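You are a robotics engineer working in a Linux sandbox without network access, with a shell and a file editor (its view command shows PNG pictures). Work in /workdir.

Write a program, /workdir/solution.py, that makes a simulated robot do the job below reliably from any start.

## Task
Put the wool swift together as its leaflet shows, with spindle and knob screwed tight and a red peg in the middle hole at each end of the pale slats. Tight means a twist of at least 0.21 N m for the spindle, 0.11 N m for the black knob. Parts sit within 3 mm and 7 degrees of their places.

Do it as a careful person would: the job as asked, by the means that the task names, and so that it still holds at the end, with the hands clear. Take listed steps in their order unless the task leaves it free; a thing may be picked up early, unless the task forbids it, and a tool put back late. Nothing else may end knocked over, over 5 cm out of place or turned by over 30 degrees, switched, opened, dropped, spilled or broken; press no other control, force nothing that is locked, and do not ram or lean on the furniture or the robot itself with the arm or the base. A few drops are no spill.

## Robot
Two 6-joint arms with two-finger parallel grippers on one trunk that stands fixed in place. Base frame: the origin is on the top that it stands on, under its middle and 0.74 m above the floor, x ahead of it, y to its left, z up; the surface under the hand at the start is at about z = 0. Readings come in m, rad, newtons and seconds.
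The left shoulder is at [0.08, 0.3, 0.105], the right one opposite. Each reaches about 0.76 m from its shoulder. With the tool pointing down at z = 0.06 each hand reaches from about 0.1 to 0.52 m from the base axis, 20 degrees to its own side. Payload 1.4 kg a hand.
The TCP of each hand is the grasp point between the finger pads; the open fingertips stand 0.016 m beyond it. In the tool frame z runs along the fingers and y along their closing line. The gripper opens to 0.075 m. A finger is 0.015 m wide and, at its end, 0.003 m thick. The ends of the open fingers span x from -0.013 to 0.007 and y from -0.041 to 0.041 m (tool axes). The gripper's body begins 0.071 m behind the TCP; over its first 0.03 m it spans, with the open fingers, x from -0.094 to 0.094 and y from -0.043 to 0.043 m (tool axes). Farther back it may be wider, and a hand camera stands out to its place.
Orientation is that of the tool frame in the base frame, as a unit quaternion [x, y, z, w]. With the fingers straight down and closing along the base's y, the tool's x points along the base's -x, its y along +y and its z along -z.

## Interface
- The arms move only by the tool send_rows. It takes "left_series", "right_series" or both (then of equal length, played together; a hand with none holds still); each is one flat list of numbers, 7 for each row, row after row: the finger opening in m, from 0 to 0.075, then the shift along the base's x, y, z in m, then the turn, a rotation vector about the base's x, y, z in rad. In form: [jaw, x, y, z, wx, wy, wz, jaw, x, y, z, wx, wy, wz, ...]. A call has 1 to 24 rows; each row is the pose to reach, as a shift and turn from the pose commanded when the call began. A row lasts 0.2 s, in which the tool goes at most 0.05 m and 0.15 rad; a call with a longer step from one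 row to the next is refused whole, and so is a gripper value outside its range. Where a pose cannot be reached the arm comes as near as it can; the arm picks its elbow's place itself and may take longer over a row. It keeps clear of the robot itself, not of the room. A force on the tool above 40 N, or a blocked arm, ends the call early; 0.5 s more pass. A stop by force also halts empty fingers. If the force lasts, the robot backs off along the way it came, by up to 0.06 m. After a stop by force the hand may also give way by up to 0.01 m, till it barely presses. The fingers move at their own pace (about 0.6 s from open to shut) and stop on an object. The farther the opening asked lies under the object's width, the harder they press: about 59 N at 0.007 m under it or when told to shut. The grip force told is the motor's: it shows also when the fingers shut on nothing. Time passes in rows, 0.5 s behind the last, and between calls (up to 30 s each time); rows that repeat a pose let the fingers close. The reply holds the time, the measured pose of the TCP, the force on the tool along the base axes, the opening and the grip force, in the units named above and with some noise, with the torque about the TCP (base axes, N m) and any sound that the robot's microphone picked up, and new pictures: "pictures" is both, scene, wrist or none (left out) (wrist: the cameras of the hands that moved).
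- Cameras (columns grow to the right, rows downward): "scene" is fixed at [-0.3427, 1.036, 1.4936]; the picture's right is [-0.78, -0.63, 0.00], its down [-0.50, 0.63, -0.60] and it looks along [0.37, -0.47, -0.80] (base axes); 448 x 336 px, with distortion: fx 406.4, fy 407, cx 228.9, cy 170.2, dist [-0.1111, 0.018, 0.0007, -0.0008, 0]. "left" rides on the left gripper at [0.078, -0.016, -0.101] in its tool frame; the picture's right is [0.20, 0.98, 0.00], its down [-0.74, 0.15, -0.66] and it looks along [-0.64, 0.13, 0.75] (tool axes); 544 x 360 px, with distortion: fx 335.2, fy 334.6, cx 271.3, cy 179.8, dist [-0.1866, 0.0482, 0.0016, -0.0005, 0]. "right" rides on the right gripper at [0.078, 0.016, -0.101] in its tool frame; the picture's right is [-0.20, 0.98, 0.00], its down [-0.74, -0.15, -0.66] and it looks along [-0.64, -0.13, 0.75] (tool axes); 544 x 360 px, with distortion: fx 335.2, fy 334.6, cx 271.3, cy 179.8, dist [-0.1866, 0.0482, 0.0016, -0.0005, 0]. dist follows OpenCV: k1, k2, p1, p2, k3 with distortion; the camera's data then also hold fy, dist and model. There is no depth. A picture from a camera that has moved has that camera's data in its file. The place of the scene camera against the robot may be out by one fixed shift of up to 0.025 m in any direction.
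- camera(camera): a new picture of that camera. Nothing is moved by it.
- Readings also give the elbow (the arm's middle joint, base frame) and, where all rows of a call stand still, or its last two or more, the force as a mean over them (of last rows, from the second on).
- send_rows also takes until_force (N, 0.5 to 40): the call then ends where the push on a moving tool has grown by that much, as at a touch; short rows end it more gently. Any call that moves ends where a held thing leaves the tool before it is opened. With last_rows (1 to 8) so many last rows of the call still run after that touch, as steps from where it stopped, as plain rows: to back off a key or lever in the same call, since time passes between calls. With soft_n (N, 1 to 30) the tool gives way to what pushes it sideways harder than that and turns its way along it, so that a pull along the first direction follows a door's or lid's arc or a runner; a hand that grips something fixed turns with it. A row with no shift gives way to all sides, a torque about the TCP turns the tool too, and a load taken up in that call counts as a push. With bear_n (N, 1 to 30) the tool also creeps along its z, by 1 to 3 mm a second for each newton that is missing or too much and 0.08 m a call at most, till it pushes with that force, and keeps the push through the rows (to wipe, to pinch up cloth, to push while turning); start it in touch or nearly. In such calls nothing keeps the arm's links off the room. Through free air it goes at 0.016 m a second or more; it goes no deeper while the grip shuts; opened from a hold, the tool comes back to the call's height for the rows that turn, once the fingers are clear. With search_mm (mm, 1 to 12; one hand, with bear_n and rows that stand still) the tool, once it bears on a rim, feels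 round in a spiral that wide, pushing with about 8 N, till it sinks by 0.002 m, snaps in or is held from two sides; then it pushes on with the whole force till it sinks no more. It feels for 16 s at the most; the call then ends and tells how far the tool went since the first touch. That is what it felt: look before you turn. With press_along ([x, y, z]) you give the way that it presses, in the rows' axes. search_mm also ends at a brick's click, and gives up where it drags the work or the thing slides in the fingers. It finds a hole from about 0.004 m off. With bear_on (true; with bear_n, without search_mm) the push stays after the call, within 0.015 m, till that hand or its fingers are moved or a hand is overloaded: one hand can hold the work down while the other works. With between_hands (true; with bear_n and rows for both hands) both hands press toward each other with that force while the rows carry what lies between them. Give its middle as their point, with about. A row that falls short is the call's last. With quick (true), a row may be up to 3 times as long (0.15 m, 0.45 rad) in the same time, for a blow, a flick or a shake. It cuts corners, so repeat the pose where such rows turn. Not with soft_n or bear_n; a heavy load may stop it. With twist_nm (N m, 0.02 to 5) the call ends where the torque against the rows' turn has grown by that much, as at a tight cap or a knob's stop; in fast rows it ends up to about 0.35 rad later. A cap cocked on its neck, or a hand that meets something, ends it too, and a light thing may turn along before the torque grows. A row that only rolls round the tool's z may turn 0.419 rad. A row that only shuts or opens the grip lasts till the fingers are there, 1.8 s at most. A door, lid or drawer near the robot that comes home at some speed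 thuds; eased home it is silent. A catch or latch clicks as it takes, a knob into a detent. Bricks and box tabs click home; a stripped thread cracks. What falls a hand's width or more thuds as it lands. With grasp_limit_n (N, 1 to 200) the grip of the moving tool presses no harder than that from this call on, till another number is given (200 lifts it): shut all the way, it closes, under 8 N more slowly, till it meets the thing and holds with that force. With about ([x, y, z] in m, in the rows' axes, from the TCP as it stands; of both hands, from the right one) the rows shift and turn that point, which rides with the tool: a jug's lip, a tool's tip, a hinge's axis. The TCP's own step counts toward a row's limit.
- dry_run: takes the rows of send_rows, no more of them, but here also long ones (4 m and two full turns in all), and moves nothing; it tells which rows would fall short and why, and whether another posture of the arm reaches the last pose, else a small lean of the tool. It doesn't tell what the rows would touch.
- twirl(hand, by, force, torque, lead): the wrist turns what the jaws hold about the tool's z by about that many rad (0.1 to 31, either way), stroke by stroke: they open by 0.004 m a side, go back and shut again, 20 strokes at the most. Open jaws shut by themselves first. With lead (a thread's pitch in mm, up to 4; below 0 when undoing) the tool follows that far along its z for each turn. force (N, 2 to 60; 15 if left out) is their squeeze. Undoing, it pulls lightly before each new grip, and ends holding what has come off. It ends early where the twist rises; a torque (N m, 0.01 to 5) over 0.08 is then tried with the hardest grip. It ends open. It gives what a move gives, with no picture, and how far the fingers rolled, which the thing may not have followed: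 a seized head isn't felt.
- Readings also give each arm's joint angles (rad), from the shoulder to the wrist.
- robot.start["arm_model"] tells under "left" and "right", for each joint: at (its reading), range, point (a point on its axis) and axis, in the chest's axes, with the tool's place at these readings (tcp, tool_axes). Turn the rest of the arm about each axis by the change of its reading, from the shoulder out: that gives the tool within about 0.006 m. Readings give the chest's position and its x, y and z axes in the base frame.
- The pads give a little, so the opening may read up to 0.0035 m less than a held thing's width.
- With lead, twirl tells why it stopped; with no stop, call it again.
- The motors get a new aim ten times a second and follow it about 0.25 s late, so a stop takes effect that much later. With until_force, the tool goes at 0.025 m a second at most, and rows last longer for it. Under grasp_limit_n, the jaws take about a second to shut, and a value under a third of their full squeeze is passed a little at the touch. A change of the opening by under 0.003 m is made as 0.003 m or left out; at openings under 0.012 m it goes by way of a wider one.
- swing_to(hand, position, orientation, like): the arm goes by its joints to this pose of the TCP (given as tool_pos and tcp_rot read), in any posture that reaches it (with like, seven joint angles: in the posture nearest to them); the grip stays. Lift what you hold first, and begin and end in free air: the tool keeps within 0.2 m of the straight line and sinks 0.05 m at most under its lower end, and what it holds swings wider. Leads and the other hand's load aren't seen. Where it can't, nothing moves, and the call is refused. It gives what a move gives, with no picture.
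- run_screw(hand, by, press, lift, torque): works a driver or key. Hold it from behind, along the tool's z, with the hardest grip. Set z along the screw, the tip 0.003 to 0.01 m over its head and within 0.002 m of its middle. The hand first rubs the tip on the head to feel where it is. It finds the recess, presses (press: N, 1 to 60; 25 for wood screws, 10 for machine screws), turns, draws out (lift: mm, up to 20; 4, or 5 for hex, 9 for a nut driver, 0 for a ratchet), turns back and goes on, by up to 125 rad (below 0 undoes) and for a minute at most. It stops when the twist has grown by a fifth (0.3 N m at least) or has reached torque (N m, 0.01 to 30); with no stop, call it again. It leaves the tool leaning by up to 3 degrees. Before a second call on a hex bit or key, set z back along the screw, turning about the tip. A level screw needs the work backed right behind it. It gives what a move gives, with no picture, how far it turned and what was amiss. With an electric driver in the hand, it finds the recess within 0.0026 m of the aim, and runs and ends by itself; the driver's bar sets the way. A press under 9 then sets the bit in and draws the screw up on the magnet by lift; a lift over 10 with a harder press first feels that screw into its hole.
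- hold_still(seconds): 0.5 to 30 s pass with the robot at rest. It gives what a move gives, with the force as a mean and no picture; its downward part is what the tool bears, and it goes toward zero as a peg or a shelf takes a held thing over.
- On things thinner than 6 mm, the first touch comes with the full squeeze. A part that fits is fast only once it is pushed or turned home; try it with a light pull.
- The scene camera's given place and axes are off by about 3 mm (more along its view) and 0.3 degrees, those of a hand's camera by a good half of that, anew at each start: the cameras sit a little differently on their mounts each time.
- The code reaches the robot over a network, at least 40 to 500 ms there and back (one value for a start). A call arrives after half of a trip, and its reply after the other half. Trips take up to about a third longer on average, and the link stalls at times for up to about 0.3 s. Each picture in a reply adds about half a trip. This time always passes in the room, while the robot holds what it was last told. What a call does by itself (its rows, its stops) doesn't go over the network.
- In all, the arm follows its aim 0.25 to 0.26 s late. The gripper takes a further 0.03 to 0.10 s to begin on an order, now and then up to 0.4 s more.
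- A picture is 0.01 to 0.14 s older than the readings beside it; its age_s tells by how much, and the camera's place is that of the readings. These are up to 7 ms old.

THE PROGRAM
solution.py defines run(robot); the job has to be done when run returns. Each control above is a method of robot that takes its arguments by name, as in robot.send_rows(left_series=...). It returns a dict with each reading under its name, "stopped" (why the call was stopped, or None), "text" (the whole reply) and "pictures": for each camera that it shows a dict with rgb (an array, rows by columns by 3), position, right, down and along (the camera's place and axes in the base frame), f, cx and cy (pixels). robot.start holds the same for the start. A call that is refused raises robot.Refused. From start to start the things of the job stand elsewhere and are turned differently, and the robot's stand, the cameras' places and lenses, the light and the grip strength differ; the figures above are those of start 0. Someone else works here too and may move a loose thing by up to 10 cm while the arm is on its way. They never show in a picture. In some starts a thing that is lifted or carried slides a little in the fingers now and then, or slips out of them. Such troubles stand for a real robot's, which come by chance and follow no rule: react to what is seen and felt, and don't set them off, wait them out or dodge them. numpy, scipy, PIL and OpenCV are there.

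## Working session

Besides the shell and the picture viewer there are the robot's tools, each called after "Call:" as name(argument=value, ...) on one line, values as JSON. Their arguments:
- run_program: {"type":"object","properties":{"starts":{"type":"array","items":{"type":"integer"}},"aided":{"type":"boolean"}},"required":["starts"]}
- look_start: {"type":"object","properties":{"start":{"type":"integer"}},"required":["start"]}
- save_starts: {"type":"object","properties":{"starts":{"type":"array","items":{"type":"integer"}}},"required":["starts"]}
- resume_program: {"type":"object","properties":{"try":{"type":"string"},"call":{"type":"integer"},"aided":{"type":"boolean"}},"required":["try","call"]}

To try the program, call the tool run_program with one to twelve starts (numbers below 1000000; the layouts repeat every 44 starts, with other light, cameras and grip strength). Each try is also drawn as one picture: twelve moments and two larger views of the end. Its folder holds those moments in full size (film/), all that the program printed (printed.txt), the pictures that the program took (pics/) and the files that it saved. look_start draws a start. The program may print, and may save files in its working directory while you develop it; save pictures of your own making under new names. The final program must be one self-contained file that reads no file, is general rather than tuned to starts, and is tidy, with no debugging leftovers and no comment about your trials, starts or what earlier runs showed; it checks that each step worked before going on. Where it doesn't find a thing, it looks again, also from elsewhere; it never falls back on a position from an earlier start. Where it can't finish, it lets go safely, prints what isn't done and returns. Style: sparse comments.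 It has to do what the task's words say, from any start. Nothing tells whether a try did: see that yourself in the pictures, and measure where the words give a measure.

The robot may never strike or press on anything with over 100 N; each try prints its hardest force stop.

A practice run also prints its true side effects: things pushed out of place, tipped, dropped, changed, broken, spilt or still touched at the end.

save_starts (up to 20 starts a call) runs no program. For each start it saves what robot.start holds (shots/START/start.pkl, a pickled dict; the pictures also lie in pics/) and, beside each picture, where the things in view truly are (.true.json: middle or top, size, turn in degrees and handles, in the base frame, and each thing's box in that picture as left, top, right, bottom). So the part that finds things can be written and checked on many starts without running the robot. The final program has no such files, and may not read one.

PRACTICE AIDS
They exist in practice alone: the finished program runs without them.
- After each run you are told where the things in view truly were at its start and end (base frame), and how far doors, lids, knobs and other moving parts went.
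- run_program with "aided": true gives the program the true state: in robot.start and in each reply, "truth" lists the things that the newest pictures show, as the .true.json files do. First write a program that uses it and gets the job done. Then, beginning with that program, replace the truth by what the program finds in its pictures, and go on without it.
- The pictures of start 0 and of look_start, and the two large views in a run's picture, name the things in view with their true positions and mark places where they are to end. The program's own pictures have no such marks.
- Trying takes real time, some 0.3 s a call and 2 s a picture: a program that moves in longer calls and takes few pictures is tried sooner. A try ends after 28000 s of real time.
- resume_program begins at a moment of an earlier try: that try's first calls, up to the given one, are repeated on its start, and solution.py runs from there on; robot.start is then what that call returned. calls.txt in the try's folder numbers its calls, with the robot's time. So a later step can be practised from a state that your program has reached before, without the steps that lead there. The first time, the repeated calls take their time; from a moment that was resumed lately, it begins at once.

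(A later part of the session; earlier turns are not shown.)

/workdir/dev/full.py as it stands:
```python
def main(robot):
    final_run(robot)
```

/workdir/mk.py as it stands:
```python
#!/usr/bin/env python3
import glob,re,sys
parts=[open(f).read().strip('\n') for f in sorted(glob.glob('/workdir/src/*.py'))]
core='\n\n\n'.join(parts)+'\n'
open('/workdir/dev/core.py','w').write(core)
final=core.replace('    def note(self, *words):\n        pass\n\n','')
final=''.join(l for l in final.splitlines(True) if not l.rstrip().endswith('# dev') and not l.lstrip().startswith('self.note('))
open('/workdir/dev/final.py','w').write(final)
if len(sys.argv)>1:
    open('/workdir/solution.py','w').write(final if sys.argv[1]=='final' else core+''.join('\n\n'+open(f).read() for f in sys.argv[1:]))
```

```bash
cd /workdir; cat src/09_skills.py
```

```text
# ---------------------------------------------------------------- looking about

def lookout(arm, way, azimuth):
    """A high posture in which the hand camera looks down; azimuth counts outward, in degrees."""
    return np.array([azimuth * DEG * arm.side, -0.35, 0.05, -0.1, -0.6 * way * arm.side, 1.57 * way * arm.side])


class Scout:
    """Finds the parts and keeps track of them."""

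    def __init__(self, robot):
        self.world = World(robot.start)
        self.driver = Driver(robot, self.world)

    def note(self, *words):
        pass

    def look(self, arm):
        """Takes a picture and follows up what has left its place; returns the things seen."""
        world = self.world
        view = self.view = self.driver.look(arm)
        seen = world.observe(view)
        lost, kept = ({body.root() for body in bodies if not body.root().parent} for bodies in (view.missed, seen))
        if view.strained or len(lost - kept) > max(len(kept), 1):
            seen = world.distrust(view, seen)
            self.note("distrust", len(lost), len(seen))
        for body in list(view.missed):
            pivots = body is world.base and world.cross.seat or body is world.lower and body.seat or body.held
            loose = body.parent is None and body is not world.leaflet
            if body not in seen and (pivots and respin(world, body, view) or loose and refind(world, body, [view])):
                self.note("followed", body.name, body.T[:3, 3] * 1000)
                seen.update(world.observe(view, seen))
        return seen

    def survey(self):
        world, driver = self.world, self.driver
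        for arm in world.arms:
            world.gauge(world.develop(arm, driver.robot.start["pictures"][arm.name]))
        driver.swing({arm: arm.solve(pose(arm.T[:3, 3] + Z * 0.035, downward(0, 0.12))) for arm in world.arms})
        driver.swing({arm: np.array([0, 0, 0, -0.15, 0, 0]) for arm in world.arms})
        views = []
        for stations in zip([(-1, 20), (-1, -15), (1, 50), (1, 20), (1, -12), (1, -40)],
                            [(-1, -15), (-1, 20), (1, -40), (1, -12), (1, 20), (1, 65)]):
            for arm in world.arms:
                arm.jaw = 0.004
            driver.swing({arm: lookout(arm, *station) for arm, station in zip(world.arms, stations)})
            views += [driver.look(arm) for arm in world.arms]
            if len(views) == 2:
                for view in views:
                    world.gauge(view)
        for arm in world.arms:
            arm.table_tone = np.median([view.table for view in views if view.arm is arm], 0)
        find_all(world, views)
        world.heights = survey_clutter(world, views)
        world.tidy()
        for body in world.bodies():
            body.missed = False
        for body in (world.block, world.base, *leaflet_order(world)):
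            if not body.known and body.shape is not PEG:
                with contextlib.suppress(Trouble):
                    self.locate(body)
        single_out_pegs(world)

    def park(self, arm):
        if abs(arm.posture - rest_posture(arm)).max() > 0.2:
            self.driver.travel(arm, rest_posture(arm))

    def watch(self, arm, point, distance=0.26, but=(), unlike=()):
        """Takes the camera to where it sees a point, from another side than before; returns its line of sight."""
        options = vantages(self.world, arm, point, distance, but)
        options.sort(key=lambda option: option[0] + sum(2 * ramp(option[2] @ sight, 0.7, 1) for sight in unlike))
        for _, posture, sight in options[:2] + options[6:40:12]:
            try:
                arm.jaw = 0.075
                self.driver.travel(arm, posture)
                self.note("watch", arm.name, _, sight, norm(arm.camera.T[:3, 3] - point))
                return sight
            except Blocked:
                continue

    def inspect(self, point, distance, but=(), unlike=()):
        """Looks at a point with the nearer free hand; returns the line of sight and what was seen."""
        for arm in sorted(self.world.arms, key=lambda arm: norm(point - foot(arm.side))):
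            if not arm.load:
                if not self.world.other(arm).load:
                    self.park(self.world.other(arm))
                sight = self.watch(arm, point, distance, but, unlike)
                if sight is not None:
                    return sight, self.look(arm)
        return None, {}

    def locate(self, body):
        """Looks for a part round where it last was, then all over the table; a closer look has to bear it out."""
        world, views, sights = self.world, [], []
        last = body.T[:3, 3] * (1, 1, 0)
        near = last[:2] if last.any() else None
        spots = [last] * 3 * bool(last.any()) + sorted(
            (np.array([x, y, 0]) for x in (0.15, 0.42) for y in np.arange(-0.55, 0.7, 0.2)),
            key=lambda spot: norm(spot - (last if last.any() else world.block.T[:3, 3])))
        places = [(world.block, hole) for hole in {PEG: BLOCK_PEGS, SPINDLE: [BLOCK_SPINDLE]}.get(body.shape, [])]
        places += [(seat.anchor, raised(seat.local, height))
                   for seat in open_seats(world, body.shape) for height in (0, 0.005, 0.009)]

        def search(spot, distance, unlike, near, reach):
            sight, _ = self.inspect(spot, distance, [body], unlike)
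            if sight is not None:
                body.known = False
                sights.append(sight)
                views.append(self.view)
                find_fitted(world, body, places, views[-2:])
                find(world, [body], views[-2:], near, reach, True)
                self.note("search", body.name, body.known, body.T[:3, 3] * 1000, body.T[2, :3], [round(v[0], 1) for v in world.verdicts[:5]])
            return body.known

        body.known = False
        for spot in spots:
            if search(spot, 0.34, sights * (spot is last), near, 9):
                middle = body.shape.middle(body.T)
                if search(middle, 0.22, sights[-1:], middle[:2], 0.08):
                    world.observe(views[-1])
                    if not body.missed:
                        return
                    body.known = False
        raise Trouble("the %s is nowhere to be seen" % body.name)


# ---------------------------------------------------------------- handling parts

class Fitter(Scout):
    """Picks parts up, puts them down, fits them and screws them in."""

    def grip(self, body, hold):
        """Closes a hand on a part, steering by its own camera."""
        world, driver, arm = self.world, self.driver, hold.arm
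        grasp, planned = inv(body.T) @ hold.pick, body.T
        self.park(world.other(arm))
        arm.jaw = hold.gap
        driver.travel(arm, driver.posture(arm, hold.pick @ pose(-Z * BACK)))
        for back in (0.006, 0):
            self.look(arm)
            if body.missed or displaced(body.T, planned):
                raise Trouble("the %s is not where it was" % body.name)
            if back:
                self.check_grasp(arm, body, body.T @ grasp)
            driver.line(arm, body.T @ grasp @ pose(-Z * back))
        for _ in range(2):
            self.note("settle", (arm.T - body.T @ grasp)[:3, 3] * 1000)
            if (abs(arm.T - body.T @ grasp)[:3, 3] > np.array([1.5, 1.5, 0.7]) * MM).any():
                driver.line(arm, body.T @ grasp)
        arm.hold = hold
        driver.jaws(arm, 0)
        self.note("grip", arm.gap, hold.grasp.width)
        if not self.gripping(arm):
            raise Trouble("the fingers missed the %s" % body.name)

    def check_grasp(self, arm, body, tool):
        """Makes sure from close by that a part lies the way up that was thought, with room for the fingers."""
        world = self.world
        if body.parent is None and (body.shape is KNOB or not len(body.shape.flanks)):
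            other_way = overturned(world, self.view, body)
            self.note("flip", body.name, np.array(world.flip))
            if other_way is not None:
                world.reinterpret(body, other_way)
                raise Trouble("the %s lies the other way up" % body.name)
        postures = self.driver.straight(arm, tool, 0.01)
        if Space(world, arm, [body]).room(postures, hand_balls(arm.side, arm.jaw), False, -0.01).min() < -0.001:
            raise Trouble("there is no room for the fingers at the %s" % body.name)

    @staticmethod
    def gripping(arm):
        return abs(arm.gap - arm.hold.grasp.width + 0.001) < 0.004

    def pick(self, body, hold):
        """Grips and lifts a part; the fingers centre it and turn it flat to their pads."""
        arm, lift = hold.arm, clearing(self.world, body)
        self.grip(body, hold)
        body.attach(arm)
        R, centre = body.local[:3, :3], apply(inv(body.local), (0, 0, 0.005))
        if len(body.shape.flanks):
            R, centre = between(R[:, 2], unit(R[:, 2] * (1, 0, 1))) @ R, centre * (0, 0, 1)
        else:
            across = 1 + np.argmax(abs(R[1, 1:]))
            R, centre[across] = between(R[:, across], Y * np.sign(R[1, across])) @ R, 0.009 * (across == 2)
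        slant = abs(rotvec(R @ body.local[:3, :3].T)[0])
        body.local = pose(apply(body.local, centre) * (1, 0, 1) - R @ centre, R)
        body.loosen(np.r_[0.7 * MM, 0.4 * MM, 0.5 * MM, max(DEG, 0.7 * slant), 2 * DEG, DEG], arm.T @ pose(Z * 0.005))
        arm.load, body.seat, body.handled = body, None, True
        self.driver.line(arm, raised(arm.T, lift))
        self.check_load(arm)

    def check_load(self, arm):
        """Makes sure that the part is still in the hand, and sees how it lies there."""
        if not self.gripping(arm):
            raise Trouble("the %s has slipped out of the fingers" % arm.load.name)
        arm.load.loosen(SLIDE / 6, arm.T)
        self.look(arm)
        if arm.load.missed:
            arm.load.loosen(SLIDE * 2, arm.T)
            self.look(arm)

    def carry(self, arm, T, height):
        """Takes the held part to some height over a pose; returns that pose, turned as the hold needs it."""
        body = arm.load
        T = min(spins(body.shape, T), key=lambda spin: norm(spin @ inv(body.local) - arm.hold.place))
        self.driver.travel(arm, self.driver.posture(arm, raised(T, height) @ inv(body.local)))
        self.check_load(arm)
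        return T

    def put(self, arm, T):
        """Sets the held part down on the table."""
        body, driver = arm.load, self.driver
        T = self.carry(arm, T, LIFT)
        if clearance(apply(T, body.shape.balls[:, :3]), self.world.boxes([body]), body.shape.balls[:, 3]).min() < 0:
            raise Trouble("something lies where the %s should go" % body.name)
        driver.line(arm, raised(T, 0.005) @ inv(body.local))
        for _ in range(2):
            if (body.T - T)[2, 3] > 0.001:
                driver.line(arm, raised(T, -0.0015) @ inv(body.local), 0.004, touching=True)
        self.let_go(arm)
        body.reset(None, body.shape.settled(pose(body.T[:3, 3], T[:3, :3])), ON_TABLE / 4)
        body.missed = body not in self.back_off(arm)

    def let_go(self, arm):
        self.driver.jaws(arm, arm.hold.parting)
        arm.load = None

    def back_off(self, arm):
        ways = [arm.T @ pose(-Z * BACK * share) for share in (1, 0.75, 0.5, 0.25, 0)]
        self.driver.line(arm, next((T for T in ways if arm.leeway(arm.solve(T)) > 0.04), arm.T))
        return self.look(arm)

    def withdraw(self, arm):
        """Takes a hand, with what it holds, straight out from among things."""
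        for _ in range(6):
            if Space(self.world, arm, [arm.load]).room(arm.posture[None], self.driver.balls(arm), False)[0] > 0.008:
                return
            ways = [raised(arm.T, 0.015)] + [arm.T @ pose(-Z * 0.015)] * (not arm.load)
            ways = [T for T in ways if arm.leeway(arm.solve(T)) > 0.03]
            if ways:
                with contextlib.suppress(Stopped):
                    self.driver.line(arm, ways[-1])

    def drag(self, body, grips, moves):
        """Takes a body through some level moves by one of the parts that ride on it."""
        hold, grip, shifts = handle(self.world, grips, moves)
        self.grip(grip, hold)
        self.driver.follow({hold.arm: self.driver.posture(hold.arm, shifts @ hold.arm.T)}, touching=True)
        body.local = body.local @ inv(body.T) @ moves[-1] @ body.T
        self.let_go(hold.arm)
        self.world.jostle()
        self.back_off(hold.arm)

    def landing(self, arm, goal, point, tolerance, subsets):
        """The joint steps, by as few joints as are worth their scatter, that take a point to its goal."""
        at = apply(arm.T, point)
        J = jacobian(arm.side, arm.posture, at) / tolerance[:, None]
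        error = np.r_[apply(goal, point) - at, rotvec(goal[:3, :3] @ arm.T[:3, :3].T)] / tolerance
        options = []
        for subset in subsets:
            step = np.zeros(6)
            step[subset] = np.linalg.lstsq(J[:, subset], error, rcond=None)[0]
            rest = norm(error - J @ step)
            options.append((rest ** 2 + (0.0015 * norm(J[:, subset])) ** 2, rest, step))
        return min(options, key=lambda option: option[0])[1:]

    def align(self, arm, goal, tolerance, height, look):
        """Hovers where the shoulder alone will lower the held part to its goal; returns that step."""
        subsets = [[1, *more] for n in range(1, 6) for more in itertools.combinations((0, 2, 3, 4, 5), n)]
        fresh, point = False, arm.load.local[:3, 3]
        for attempt in range(10):
            rest, _ = self.landing(arm, goal(), point, tolerance, [[1]])
            if attempt == 0 or rest < 1 + 0.08 * attempt and not fresh:
                look()
                rest, _ = self.landing(arm, goal(), point, tolerance, [[1]])
                fresh = rest < 3
            self.note("align", attempt, round(rest, 2), (apply(forward(arm.side, arm.posture + _), point) - apply(inv(arm.stand) @ goal(), point)) * 1000, round(_[1] * 1000))
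            if rest < 1 + 0.08 * attempt:
                break
            if norm(apply(goal(), point) - apply(arm.T, point)) > 0.03:
                raise Trouble("the %s is far from its place" % arm.load.name)
            step = self.landing(arm, goal(), point, tolerance, subsets)[1]
            hover = step[1] + height / jacobian(arm.side, arm.posture, apply(arm.T, point))[2, 1]
            step[1] = hover if abs(hover) > 0.008 else 0
            run_up = np.array([0.02, 0.02, 0.03, 0.03, 0.025, 0.025]) * (step != 0)
            self.driver.follow({arm: [arm.posture + step - run_up * t for t in (1, 1, 0.5, 0.2, 0)]})
        return self.landing(arm, goal(), point, tolerance, [[1]])[1]

    def wiggle(self, arm, T, radius, spin):
        """Circles the hand round a pose that bears down, so that a part on a rim slips in."""
        rows = [pose(T[:3, 3] + (turn(Z * a) @ X) * radius * size, turn(Z * spin * size * np.sin(a / 2)) @ T[:3, :3])
                for a, size in zip(np.arange(21) * np.pi / 4, np.interp(np.arange(21), (0, 17, 20), (0.15, 1, 0)))]
        self.driver.follow({arm: self.driver.posture(arm, np.array(rows))}, touching=True)

    def sink(self, arm, tool, left):
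        """Lowers the held part in short steps till nothing is left to go; False if it stays stuck."""
        step, stuck = 0.005, 0
        while left() > 0.0012:
            before = left()
            step = min(step, before + 0.002)
            self.driver.line(arm, tool(before - step), 0.004, touching=True)
            self.note("sink", (arm.T - tool(0))[:3, 3] * 1000, np.array(arm.force))
            if before - left() > 0.4 * min(step, before):
                step = min(step * 1.6, 0.012)
                continue
            if left() < 0.0025 or stuck == 2:
                break
            step, stuck = 0.005, stuck + 1
            self.wiggle(arm, tool(left() - 0.003), 0.0015 * stuck + 0.0005, 0.03 * (not len(arm.load.shape.flanks)))
            self.note("wiggle", (arm.T - tool(0))[:3, 3] * 1000, np.array(arm.force))
        return left() < 0.0025

    def mate(self, arm, seat, rest):
        """Fits the held part into its seat, down to some height above it, while the other hand watches."""
        body, anchor, world, driver = arm.load, seat.anchor, self.world, self.driver
        depth = seat.depth - rest

        def tool(height):
            return anchor.T @ raised(seat.local, rest + height) @ inv(body.local)

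        def offset():
            return (inv(anchor.T) @ body.T - seat.local)[:3, 3] - Z * rest

        def look():
            for eye in eyes:
                self.look(eye)
                self.note("seen", eye.name, offset() * 1000, np.sqrt(np.diag(world.covariance(body, anchor))[:3]) * 1000)
            if not self.gripping(arm):
                raise Trouble("the %s has slipped out of the fingers" % body.name)
            if anchor.missed or world.base.missed or norm(offset()[:2]) > 0.03:
                raise Trouble("the %s is not where it was" % anchor.name)

        if anchor.missed or world.base.missed or displaced(arm.T, tool(offset()[2])):
            raise Trouble("the %s is not where it was" % anchor.name)
        tolerance = np.r_[np.ones(3) * seat.aim[0] * MM, np.array([1.5, 1.5, seat.aim[1]]) * DEG]
        # A spindle that is partly in may have caught the thread, and must not be pulled up again.
        allowed = 0.6 * depth if body.shape is SPINDLE else min(0.0025, 0.8 * depth)
        # How a peg leans between the pads shows only from the side.
        sights = [unit(np.cross(arm.T[:3, 1], Z) * way - 0.6 * Z) for way in (-1, 1) if body.shape is PEG]
        for attempt in range(4):
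            if attempt % 2 == 0:
                mouth = apply(anchor.T @ seat.local, Z * (seat.depth + 0.002))
                sight = self.watch(world.other(arm), mouth, but=[anchor, world.base, world.cross, world.spindle],
                                   unlike=sights)
                sights += [sight] * (sight is not None)
                eyes = [world.other(arm)] * (sight is not None) + [arm]
            driver.line(arm, tool(depth + 0.006))
            step = self.align(arm, lambda: tool(depth), tolerance, 0.005, look)
            driver.follow({arm: [arm.posture + step * t for t in (0.5, 1, 1.5)]}, touching=True)
            self.note("entry", offset() * 1000, np.array(arm.force))
            self.sink(arm, tool, lambda: offset()[2])
            world.jostle()
            body.loosen(SLIDE / 6, arm.T)
            look()
            if offset()[2] < allowed and norm(offset()[:2]) < min(0.009, depth) and not body.missed:
                return
            driver.line(arm, raised(arm.T, max(depth + 0.006 - offset()[2], 0.003)))
            body.loosen(SLIDE / 2, arm.T)
            world.base.loosen(PUSH)
        raise Trouble("the %s does not go into its place" % body.name)

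    def wind(self, arm, tools, push, **options):
        """Turns the hand through some poses, bearing down; False if the torque stops it."""
        try:
            self.driver.follow({arm: self.driver.posture(arm, tools)}, touching=True, push=push, **options)
        except Stopped as stop:
            if "torque" not in str(stop):
                raise
            return False
        return True

    def start_thread(self, arm, axis):
        """Gives the held part a first turn, as far as the hand can, so that it stays on when let go."""
        tools = about(axis, np.arange(1, 25) * -0.1, LEAD) @ arm.T
        q = arm.solve(tools)
        ok = arm.leeway(q) > 0.1
        ok[ok] = Space(self.world, arm, [arm.load]).room(q[ok], hand_balls(arm.side, arm.hold.parting)) > 0.002
        tools = tools[np.cumprod(ok) > 0]
        self.note("start thread", len(tools))
        if len(tools):
            self.wind(arm, np.vstack([tools, tools[-1:]]), [5] * len(tools) + [0], twist_nm=0.2)

    def twist_on(self, arm, axis, span, torque, near, idle):
        """One clockwise stroke, in shorter steps as the torque rises over the idle readings; True once it is tight."""
        start, angle, step, strain = arm.T, 0, 0.08, 0
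        while angle < span and strain < 2:
            end, watched = min(angle + step, span), {"twist_nm": 0.3} if step > 0.3 else {}
            angles = np.linspace(angle, end, int((end - angle) / 0.142) + 2)[1:]
            if self.wind(arm, about(axis, -angles, LEAD) @ start, BEARING, **watched):
                angle, share = end, (arm.torque[2] - min(np.median(idle), 0.15)) / torque
                idle += [arm.torque[2]] * (not near)
            else:
                angle, share, near = clockwise(start, arm.T), 0.65, True
            self.note("tighten", angle, clockwise(start, arm.T), arm.torque[2], arm.force[2], share)
            strain += 1 if share > 1 else 0.25 * (share > 0.7)
            step = np.interp(share, (0.4, 0.65, 1), (0.3, 0.08, 0.03)) if near or share > 0.5 else span
        self.driver.follow({arm: [arm.posture]}, touching=True)
        return strain >= 2

    def screw(self, body, seat):
        """Screws a part that stands in its thread home and tight, stroke by stroke."""
        world, driver, thread, idle = self.world, self.driver, THREADS[body.shape], [0.1]

        def axis():
            return pose(apply(seat.anchor.T, seat.local[:3, 3]))

        def height():
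            return (body.T - axis())[2, 3]

        def grip(yaw):
            return axis() @ pose(Z * (height() + thread.grip), downward(yaw))

        sweeps = {arm: stroke(Space(world, arm, parked=True), grip(0)[:3, 3]) for arm in world.arms}
        arm = max(sweeps, key=lambda arm: -np.diff(sweeps[arm])[0] - norm(axis()[:3, 3] - foot(arm.side)))
        first, last = sweeps[arm]
        if first - last < 0.6:
            raise Trouble("neither hand can turn the %s" % body.name)
        self.park(world.other(arm))
        arm.jaw = 0.056
        driver.travel(arm, driver.posture(arm, raised(grip(first), 0.003)))
        for _ in range(int(1.6 * thread.length / LEAD / (first - last)) + 6):
            world.jostle()
            body.loosen(np.r_[0.2 * MM, 0.2 * MM, 0.4 * MM, 0.3 * DEG, 0.3 * DEG, 0])
            self.look(arm)
            self.note("stroke", first - last, (inv(seat.anchor.T) @ body.T - seat.local)[:3, 3] * 1000, (arm.T - grip(first))[:3, 3] * 1000, world.base.T[:2, 3] * 1000, heading(world.base.T) / DEG)
            if body.missed or displaced(arm.T, grip(first)):
                raise Trouble("the %s is not where it was" % body.name)
            if norm((arm.T - grip(first))[:3, 3]) > 0.002:
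                driver.line(arm, grip(first))
            driver.jaws(arm, 0)
            if abs(arm.gap - 0.031) > 0.004:
                raise Trouble("the fingers missed the %s" % body.name)
            before = arm.T
            tight = self.twist_on(arm, axis(), first - last, thread.torque, height() < 0.0013, idle)
            turned = clockwise(before, arm.T)
            self.note("  turned", turned, np.array(arm.torque), np.array(arm.force))
            body.local = raised(body.local, -turned * LEAD)
            driver.jaws(arm, 0.056)
            if tight:
                world.jostle()
                self.withdraw(arm)
                return
            yaws = np.linspace(first - turned, first, 12)[1:]
            driver.follow({arm: driver.posture(arm, np.array([grip(yaw) for yaw in yaws]))}, quick=True)
        raise Trouble("the %s does not get tight" % body.name)
```

```bash
cd /workdir/tmp; (timeout 500 python3 mock.py 21 43 > o1.txt 2>&1 &) ; timeout 500 python3 mock.py 37 5 > o2.txt 2>&1; sleep 20; cat o1.txt o2.txt; ps aux | grep mock | head -3
```

```text
21 ok 81s rows 2902 pics 138 ['relay spindle', 'relay disc', '9strokes', 'noview lower pale slat@l[197, 2]', '13strokes', 'noview peg@r[143, 112]']
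37 ok 50s rows 2619 pics 126 ['9strokes', 'noview disc@r[210, 113]', 'noview knob@r[210, 113]', '13strokes', 'noview peg@r[92, 144]']
5 ok 51s rows 2941 pics 131 ['8strokes', '13strokes', 'noview peg@r[185, 246]']
agent     8225  0.0  0.0   7696  3248 ?        S    21:47   0:00 timeout 500 python3 mock.py 21 43
agent     8236  0.0  0.0   4320  2664 ?        S    21:49   0:00 grep mock
```

```bash
cd /workdir/tmp; sleep 30; cat o1.txt; ps aux | grep mock | head -3; cd ..; ./mk.py dev/harness.py dev/full.py
```

```text
21 ok 81s rows 2902 pics 138 ['relay spindle', 'relay disc', '9strokes', 'noview lower pale slat@l[197, 2]', '13strokes', 'noview peg@r[143, 112]']
43 ok 54s rows 2884 pics 134 ['relay disc', 'relay spindle', '9strokes', 'noview disc@r[252, 117]', 'noview knob@r[252, 117]', '13strokes', 'noview peg@r[193, 224]', 'noview peg@r[146, 58]']
agent     8255  0.0  0.0   4320  2664 ?        S    21:49   0:00 grep mock
```

Call:
run_program(starts=[65,109,81,131])

```text
start 65: the program ran to its end; ended at 1253 s after 657 calls; force stops 0; side effects: none; picture: runs/036_start65/film.png
truly, at the start (base frame, m): threaded base slat middle [0.284, 0.214, 0.009], turned -101.0 degrees; dark cross slat middle [0.322, 0.434, 0.009], turned -179.0 degrees; pale swift slat middle [0.252, 0.51, 0.009], turned -179.0 degrees; pale swift slat middle [0.17, 0.602, 0.009], turned -172.0 degrees; red peg middle [0.333, -0.103, 0.065], turned 72.0 degrees; red peg middle [0.388, -0.12, 0.065], turned 72.0 degrees; red peg middle [0.315, -0.16, 0.065], turned 72.0 degrees; red peg middle [0.37, -0.177, 0.065], turned 72.0 degrees; bearing disc middle [0.208, 0.006, 0.005], turned -67.0 degrees; spindle middle [0.201, -0.141, 0.016], turned 18.0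 degrees; black knob middle [0.133, -0.176, 0.014], turned 168.0 degrees; turned column middle [0.363, -0.42, 0.04], turned 90.0 degrees; orange cotton reel middle [0.278, -0.32, 0.023], turned 90.0 degrees; wool swift leaflet middle [0.442, 0.185, 0.133], turned -91.0 degrees; green cotton reel middle [0.268, -0.395, 0.023], turned 90.0 degrees; peg block middle [0.323, -0.131, 0.013], turned -108.0 degrees
truly, at the end (base frame, m): threaded base slat middle [0.207, -0.012, 0.009], turned -21.0 degrees; dark cross slat middle [0.206, -0.012, 0.009], turned 70.0 degrees; pale swift slat middle [0.207, -0.012, 0.062], turned -155.0 degrees; pale swift slat middle [0.207, -0.012, 0.062], turned 115.0 degrees; red peg middle [0.096, -0.063, 0.11], turned -13.0 degrees; red peg middle [0.154, 0.098, 0.11], turned 128.0 degrees; red peg middle [0.259, -0.122, 0.11], turned 52.0 degrees; red peg middle [0.318, 0.039, 0.11], turned 90.0 degrees; bearing disc middle [0.207, -0.012, 0.075], turned -58.0 degrees; black knob middle [0.207, -0.012, 0.095], turned -162.0 degrees; blue cotton reel middle [0.183, -0.475, 0.023], turned 90.0 degrees; reel stand base middle [0.278, -0.64, 0.09], turned -90.0 degrees; purple cotton reel middle [0.273, -0.47, 0.023], turned 90.0 degrees; red cotton reel middle [0.178, -0.4, 0.023], turned 90.0 degrees; green cotton reel middle [0.268, -0.395, 0.023], turned 90.0 degrees; turned column middle [0.363, -0.42, 0.04], turned 90.0 degrees
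Trying again: a pose was out of reach.
Trying again: stopped in row 9 (left hand): the held thing left the tool; the commanded pose is now the measured one.
The wool swift is put together.

start 109: the program ran to its end; ended at 1208 s after 645 calls; force stops 0; side effects: none; picture: runs/036_start109/film.png
truly, at the start (base frame, m): threaded base slat middle [0.284, 0.214, 0.009], turned -101.0 degrees; dark cross slat middle [0.322, 0.434, 0.009], turned -179.0 degrees; pale swift slat middle [0.252, 0.51, 0.009], turned -179.0 degrees; pale swift slat middle [0.17, 0.602, 0.009], turned -172.0 degrees; red peg middle [0.333, -0.103, 0.065], turned 72.0 degrees; red peg middle [0.388, -0.12, 0.065], turned 72.0 degrees; red peg middle [0.315, -0.16, 0.065], turned 72.0 degrees; red peg middle [0.37, -0.177, 0.065], turned 72.0 degrees; bearing disc middle [0.133, 0.19, 0.005], turned 52.0 degrees; bearing disc middle [0.208, 0.006, 0.005], turned -67.0 degrees; spindle middle [0.201, -0.141, 0.016], turned 18.0 degrees; black knob middle [0.133, -0.176, 0.014], turned 168.0 degrees; turned column middle [0.363, -0.42, 0.04], turned 90.0 degrees; orange cotton reel middle [0.278, -0.32, 0.023], turned 90.0 degrees; wool swift leaflet middle [0.442, 0.185, 0.133], turned -91.0 degrees; green cotton reel middle [0.268, -0.395, 0.023], turned 90.0 degrees
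truly, at the end (base frame, m): threaded base slat middle [0.203, -0.006, 0.009], turned -111.0 degrees; dark cross slat middle [0.204, -0.006, 0.009], turned 160.0 degrees; pale swift slat middle [0.204, -0.007, 0.062], turned 114.0 degrees; pale swift slat middle [0.204, -0.007, 0.062], turned 23.0 degrees; red peg middle [0.092, -0.055, 0.111], turned 108.0 degrees; red peg middle [0.254, -0.118, 0.11], turned -40.0 degrees; red peg middle [0.154, 0.105, 0.11], turned 110.0 degrees; red peg middle [0.317, 0.042, 0.109], turned -49.0 degrees; bearing disc middle [0.204, -0.007, 0.075], turned -61.0 degrees; black knob middle [0.203, -0.006, 0.095], turned -132.0 degrees; blue cotton reel middle [0.183, -0.475, 0.023], turned 90.0 degrees; reel stand base middle [0.278, -0.64, 0.09], turned -90.0 degrees; purple cotton reel middle [0.273, -0.47, 0.023], turned 90.0 degrees; red cotton reel middle [0.178, -0.4, 0.023], turned 90.0 degrees; green cotton reel middle [0.268, -0.395, 0.023], turned 90.0 degrees; turned column middle [0.363, -0.42, 0.04], turned 90.0 degrees
The wool swift is put together.

start 81: the program ran to its end; ended at 1153 s after 631 calls; force stops 0; side effects: none; picture: runs/036_start81/film.png
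truly, at the start (base frame, m): threaded base slat middle [0.235, 0.16, 0.009], turned -3.0 degrees; dark cross slat middle [0.302, 0.41, 0.009], turned -178.0 degrees; pale swift slat middle [0.335, 0.485, 0.009], turned 179.0 degrees; pale swift slat middle [0.267, 0.57, 0.009], turned -169.0 degrees; red peg middle [0.335, -0.059, 0.065], turned 101.0 degrees; red peg middle [0.391, -0.049, 0.065], turned 101.0 degrees; red peg middle [0.346, -0.118, 0.065], turned 101.0 degrees; red peg middle [0.402, -0.108, 0.065], turned 101.0 degrees; bearing disc middle [0.39, -0.288, 0.005], turned -83.0 degrees; bearing disc middle [0.297, 0.091, 0.005], turned 17.0 degrees; spindle middle [0.171, -0.125, 0.016], turned 31.0 degrees; black knob middle [0.16, -0.232, 0.014], turned 80.0 degrees; turned column middle [0.363, -0.47, 0.04], turned 90.0 degrees; wool swift leaflet middle [0.542, 0.15, 0.133], turned -90.0 degrees; green cotton reel middle [0.268, -0.445, 0.023], turned 90.0 degrees; peg block middle [0.339, -0.089, 0.013], turned -79.0 degrees
truly, at the end (base frame, m): threaded base slat middle [0.267, 0.166, 0.009], turned -39.0 degrees; dark cross slat middle [0.267, 0.166, 0.009], turned -128.0 degrees; pale swift slat middle [0.266, 0.166, 0.062], turned -177.0 degrees; pale swift slat middle [0.267, 0.167, 0.062], turned 93.0 degrees; red peg middle [0.388, 0.174, 0.11], turned 118.0 degrees; red peg middle [0.145, 0.16, 0.11], turned 121.0 degrees; red peg middle [0.259, 0.288, 0.11], turned 127.0 degrees; red peg middle [0.273, 0.045, 0.11], turned 112.0 degrees; bearing disc middle [0.266, 0.166, 0.075], turned -4.0 degrees; black knob middle [0.267, 0.166, 0.095], turned 100.0 degrees; blue cotton reel middle [0.183, -0.525, 0.023], turned 90.0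 degrees; red cotton reel middle [0.178, -0.45, 0.023], turned 90.0 degrees; purple cotton reel middle [0.273, -0.52, 0.023], turned 90.0 degrees; reel stand base middle [0.278, -0.69, 0.09], turned -90.0 degrees; green cotton reel middle [0.268, -0.445, 0.023], turned 90.0 degrees; yellow cotton reel middle [0.188, -0.375, 0.023], turned 90.0 degrees
The wool swift is put together.

start 131: the program ran to its end; ended at 1268 s after 619 calls; force stops 0; side effects: none; picture: runs/036_start131/film.png
truly, at the start (base frame, m): threaded base slat middle [0.282, 0.187, 0.009], turned 61.0 degrees; dark cross slat middle [0.259, 0.379, 0.009], turned 179.0 degrees; pale swift slat middle [0.271, 0.458, 0.009], turned -177.0 degrees; pale swift slat middle [0.243, 0.569, 0.009], turned 173.0 degrees; red peg middle [0.231, -0.081, 0.065], turned 94.0 degrees; red peg middle [0.288, -0.077, 0.065], turned 94.0 degrees; red peg middle [0.235, -0.14, 0.065], turned 94.0 degrees; red peg middle [0.292, -0.136, 0.065], turned 94.0 degrees; bearing disc middle [0.315, 0.012, 0.005], turned 156.0 degrees; bearing disc middle [0.115, 0.176, 0.005], turned -135.0 degrees; spindle middle [0.132, -0.053, 0.016], turned 157.0 degrees; black knob middle [0.182, -0.233, 0.014], turned 91.0 degrees; orange cotton reel middle [0.278, -0.37, 0.023], turned 90.0 degrees; turned column middle [0.363, -0.47, 0.04], turned 90.0 degrees; wool swift leaflet middle [0.524, 0.127, 0.133], turned -90.0 degrees; yellow cotton reel middle [0.188, -0.375, 0.023], turned 90.0 degrees
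truly, at the end (base frame, m): threaded base slat middle [0.247, 0.112, 0.009], turned -25.0 degrees; dark cross slat middle [0.247, 0.112, 0.009], turned 66.0 degrees; pale swift slat middle [0.247, 0.111, 0.062], turned -160.0 degrees; pale swift slat middle [0.247, 0.111, 0.062], turned 110.0 degrees; red peg middle [0.205, 0.225, 0.11], turned 138.0 degrees; red peg middle [0.133, 0.07, 0.11], turned 121.0 degrees; red peg middle [0.363, 0.152, 0.11], turned 106.0 degrees; red peg middle [0.288, -0.004, 0.11], turned -20.0 degrees; bearing disc middle [0.247, 0.111, 0.075], turned -134.0 degrees; black knob middle [0.247, 0.112, 0.095], turned 177.0 degrees; blue cotton reel middle [0.183, -0.525, 0.023], turned 90.0 degrees; purple cotton reel middle [0.273, -0.52, 0.023], turned 90.0 degrees; red cotton reel middle [0.178, -0.45, 0.023], turned 90.0 degrees; green cotton reel middle [0.268, -0.445, 0.023], turned 90.0 degrees; reel stand base middle [0.278, -0.69, 0.09], turned -90.0 degrees; yellow cotton reel middle [0.188, -0.375, 0.023], turned 90.0 degrees
Trying again: the disc is not where it was.
Trying again: a pose was out of reach.
The wool swift is put together.
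```

View /workdir/runs/036_start65/film.png

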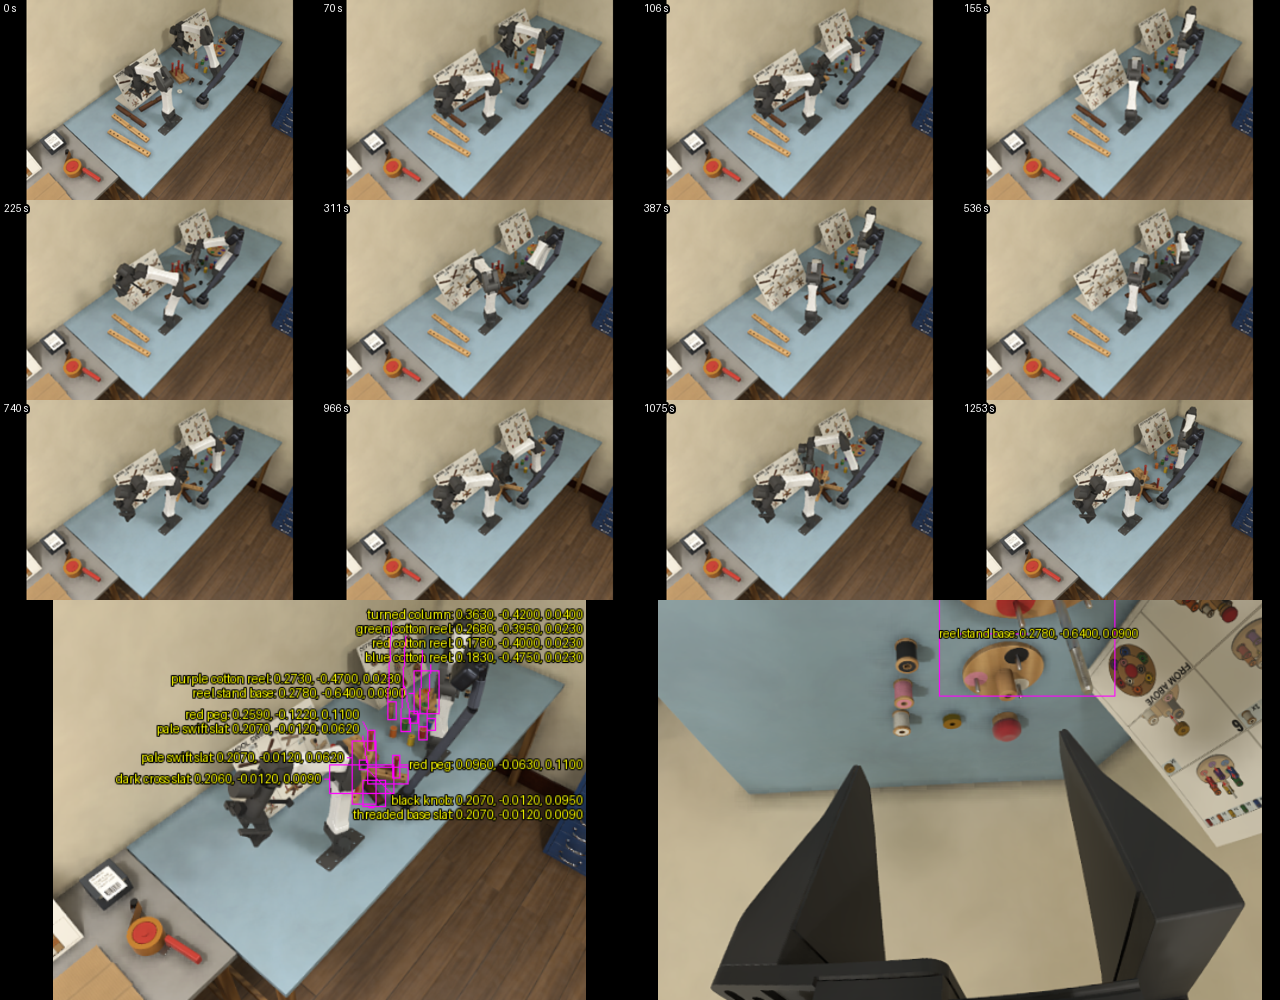

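```bash
cd /workdir; for s in 65 109 81 131; do echo == $s; grep -nE "TROUBLE|slide|square|site|  <|real" runs/036_start$s/dbg.txt | cut -c1-230 | head -30; done
```

```text
== 65
88: 21    29 site [202.42   5.17] 160.0158
171:126   263   < send_rows None right hand out of reach, approached as far as the arm can: row 4 (row 4: the arm would meet the robot's body; short by 0.007 m and 0.052 rad)
172:126   263 TROUBLE a pose was out of reach
257:239   473 slide [ 10.   -17.32   0.  ] [199.8    8.77]
308:294   577   < send_rows stopped in row 9 (left hand): the held thing left the tool; the commanded pose is now the measured one heard: thud | stopped in row 9 (left hand): the held thing left the tool; the commanded pose is now
309:294   577 TROUBLE stopped in row 9 (left hand): the held thing left the tool; the commanded pose is now the measured one
648:653  1242 square 1.1376
651:657  1253 real 2350 cpu 192
== 109
88: 21    27 site [198.5   -0.08] 71.1329
266:250   486 slide [  6.   -10.39   0.  ] [199.25   3.82]
626:640  1190 square -0.3663
629:645  1208 real 2277 cpu 189
== 81
88: 21    28 site [274.52 179.5 ] 148.0898
627:615  1099 square -2.5311
634:631  1153 real 2115 cpu 170
== 131
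88: 21    32 site [256.01 119.47] 162.6379
268:226   468 TROUBLE the disc is not where it was
402:350   709   < send_rows None right hand out of reach, approached as far as the arm can: row 22 (row 22: the arm would meet the robot's body; short by 0.006 m and 0.035 rad)
403:350   709 TROUBLE a pose was out of reach
632:605  1224 square -0.0741
639:619  1268 real 2325 cpu 165
```

```bash
cd /workdir; sed -n '160,180p;250,272p' runs/036_start65/dbg.txt | cut -c1-200; echo; sed -n '262,275p;396,410p' runs/036_start131/dbg.txt | cut -c1-200
```

```text
114   238 settle [-0.06 -0.99  0.34]
114   238 settle [-0.06 -0.99  0.34]
115   239 grip 0.0086 0.01
117   240 v113 r 
120   250 v114 r 
122   260 watch left 1.4498 [-0.47 -0.71 -0.53] 0.2985
124   261 v115 l cro:223,0.71,0.6,0
124   261 seen left [ 0.45  1.07 18.33] [0.71 0.34 0.31]
125   261 v116 r 
125   261 seen right [ 0.33  0.36 18.67] [0.55 0.22 0.17]
125   261 align 0 4.4 [-0.39 -2.42  0.82] 27
126   263   < send_rows None right hand out of reach, approached as far as the arm can: row 4 (row 4: the arm would meet the robot's body; short by 0.007 m and 0.052 rad)
126   263 TROUBLE a pose was out of reach
135   282 v117 r 
137   290 watch left 1.4486 [-0.34 -0.78 -0.53] 0.3024
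139   292 v118 l 
139   292 seen left [ 0.66  0.83 15.64] [0.73 0.37 0.33]
140   292 v119 r 
140   292 seen right [ 0.66  0.63 15.76] [0.58 0.26 0.17]
140   292 align 0 3.56 [-0.88 -1.79  0.63] 18
141   295 align 1 1.32 [-0.02  0.71 -0.12] 14
236   470   turned 0.9256 [-0.06  0.04 -0.12] [-0.9  2.2 -0.4]
238   473 watch left 1.0862 [ 0.56 -0.35 -0.75] 0.2412
239   473 v134 l 
239   473 placed spindle [0.93 0.6  1.05] 0.4576 -118.0156
239   473 DONE spindle
239   473 bas[200,9,0] low[254,513,0] upp[197,607,0] kno[132,-174,0] dis[439,-238,0] dis[134,194,0] peg[315,-158,10] peg[334,-101,10] peg[370,-176,10] peg[388,-118,10] blo[324,-129,0] lea[347,188,6]
239   473 CHECKPOINT 239 239
239   473 slide [ 10.   -17.32   0.  ] [199.8    8.77]
241   476 v135 l 
243   478 v136 l 
244   480 settle [ 0.23 -0.59 -0.53]
244   480 settle [ 0.23 -0.59 -0.53]
245   481 grip 0.0086 0.01
249   486 v137 l 
249   486 fetch disc 0.3145 inf
249   486 hold left [-2.38  0.   18.06] 0.2 0.06
251   490 v138 l 
253   492 v139 l 
254   494 settle [ 0.49 -0.43  0.47]
254   494 settle [ 0.49 -0.43  0.47]
255   495 grip 0.0362 0.04
257   497 v140 l 
259   502 v141 l 

224   464 CHECKPOINT 224 224
224   464 fetch disc 0.2032 inf
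224   464 hold left [-2.38  0.   18.06] 0.2 0.06
226   468 v136 l !dis:108,0.15,0.0,0
226   468 followed disc [257.56 -12.57   0.  ]
226   468 v137 l 
226   468 TROUBLE the disc is not where it was
227   471 fetch disc 1.4028 inf
227   471 hold left [ 2.97  0.   18.43] -0.25 0.06
229   475 v138 l 
231   478 v139 l 
232   480 settle [-1.14 -1.04 -0.21]
232   480 settle [-1.14 -1.04 -0.21]
233   482 grip 0.0381 0.04
348   698 placed disc [-0.26 -0.12 -1.04] 0.0975 27.4445
348   698 DONE disc
348   698 bas[253,116,0] kno[181,-232,0] peg[235,-140,10] peg[230,-80,10] peg[292,-136,10] peg[287,-76,10] blo[231,-110,0] lea[428,126,6]
348   698 CHECKPOINT 348 348
348   698 fetch knob 1.2199 inf
348   698 hold right [-3.12  0.   26.37] 0.4 0.052
350   709   < send_rows None right hand out of reach, approached as far as the arm can: row 22 (row 22: the arm would meet the robot's body; short by 0.006 m and 0.035 rad)
350   709 TROUBLE a pose was out of reach
351   710 fetch knob 2.7167 inf
351   710 hold right [-3.12  0.   26.37] 0.4 0.052
353   712 v174 r 
353   712 flip knob [0.92 0.38]
355   715 v175 r 
356   717 settle [ 0.86 -0.35 -0.03]
356   717 settle [ 0.86 -0.35 -0.03]
```

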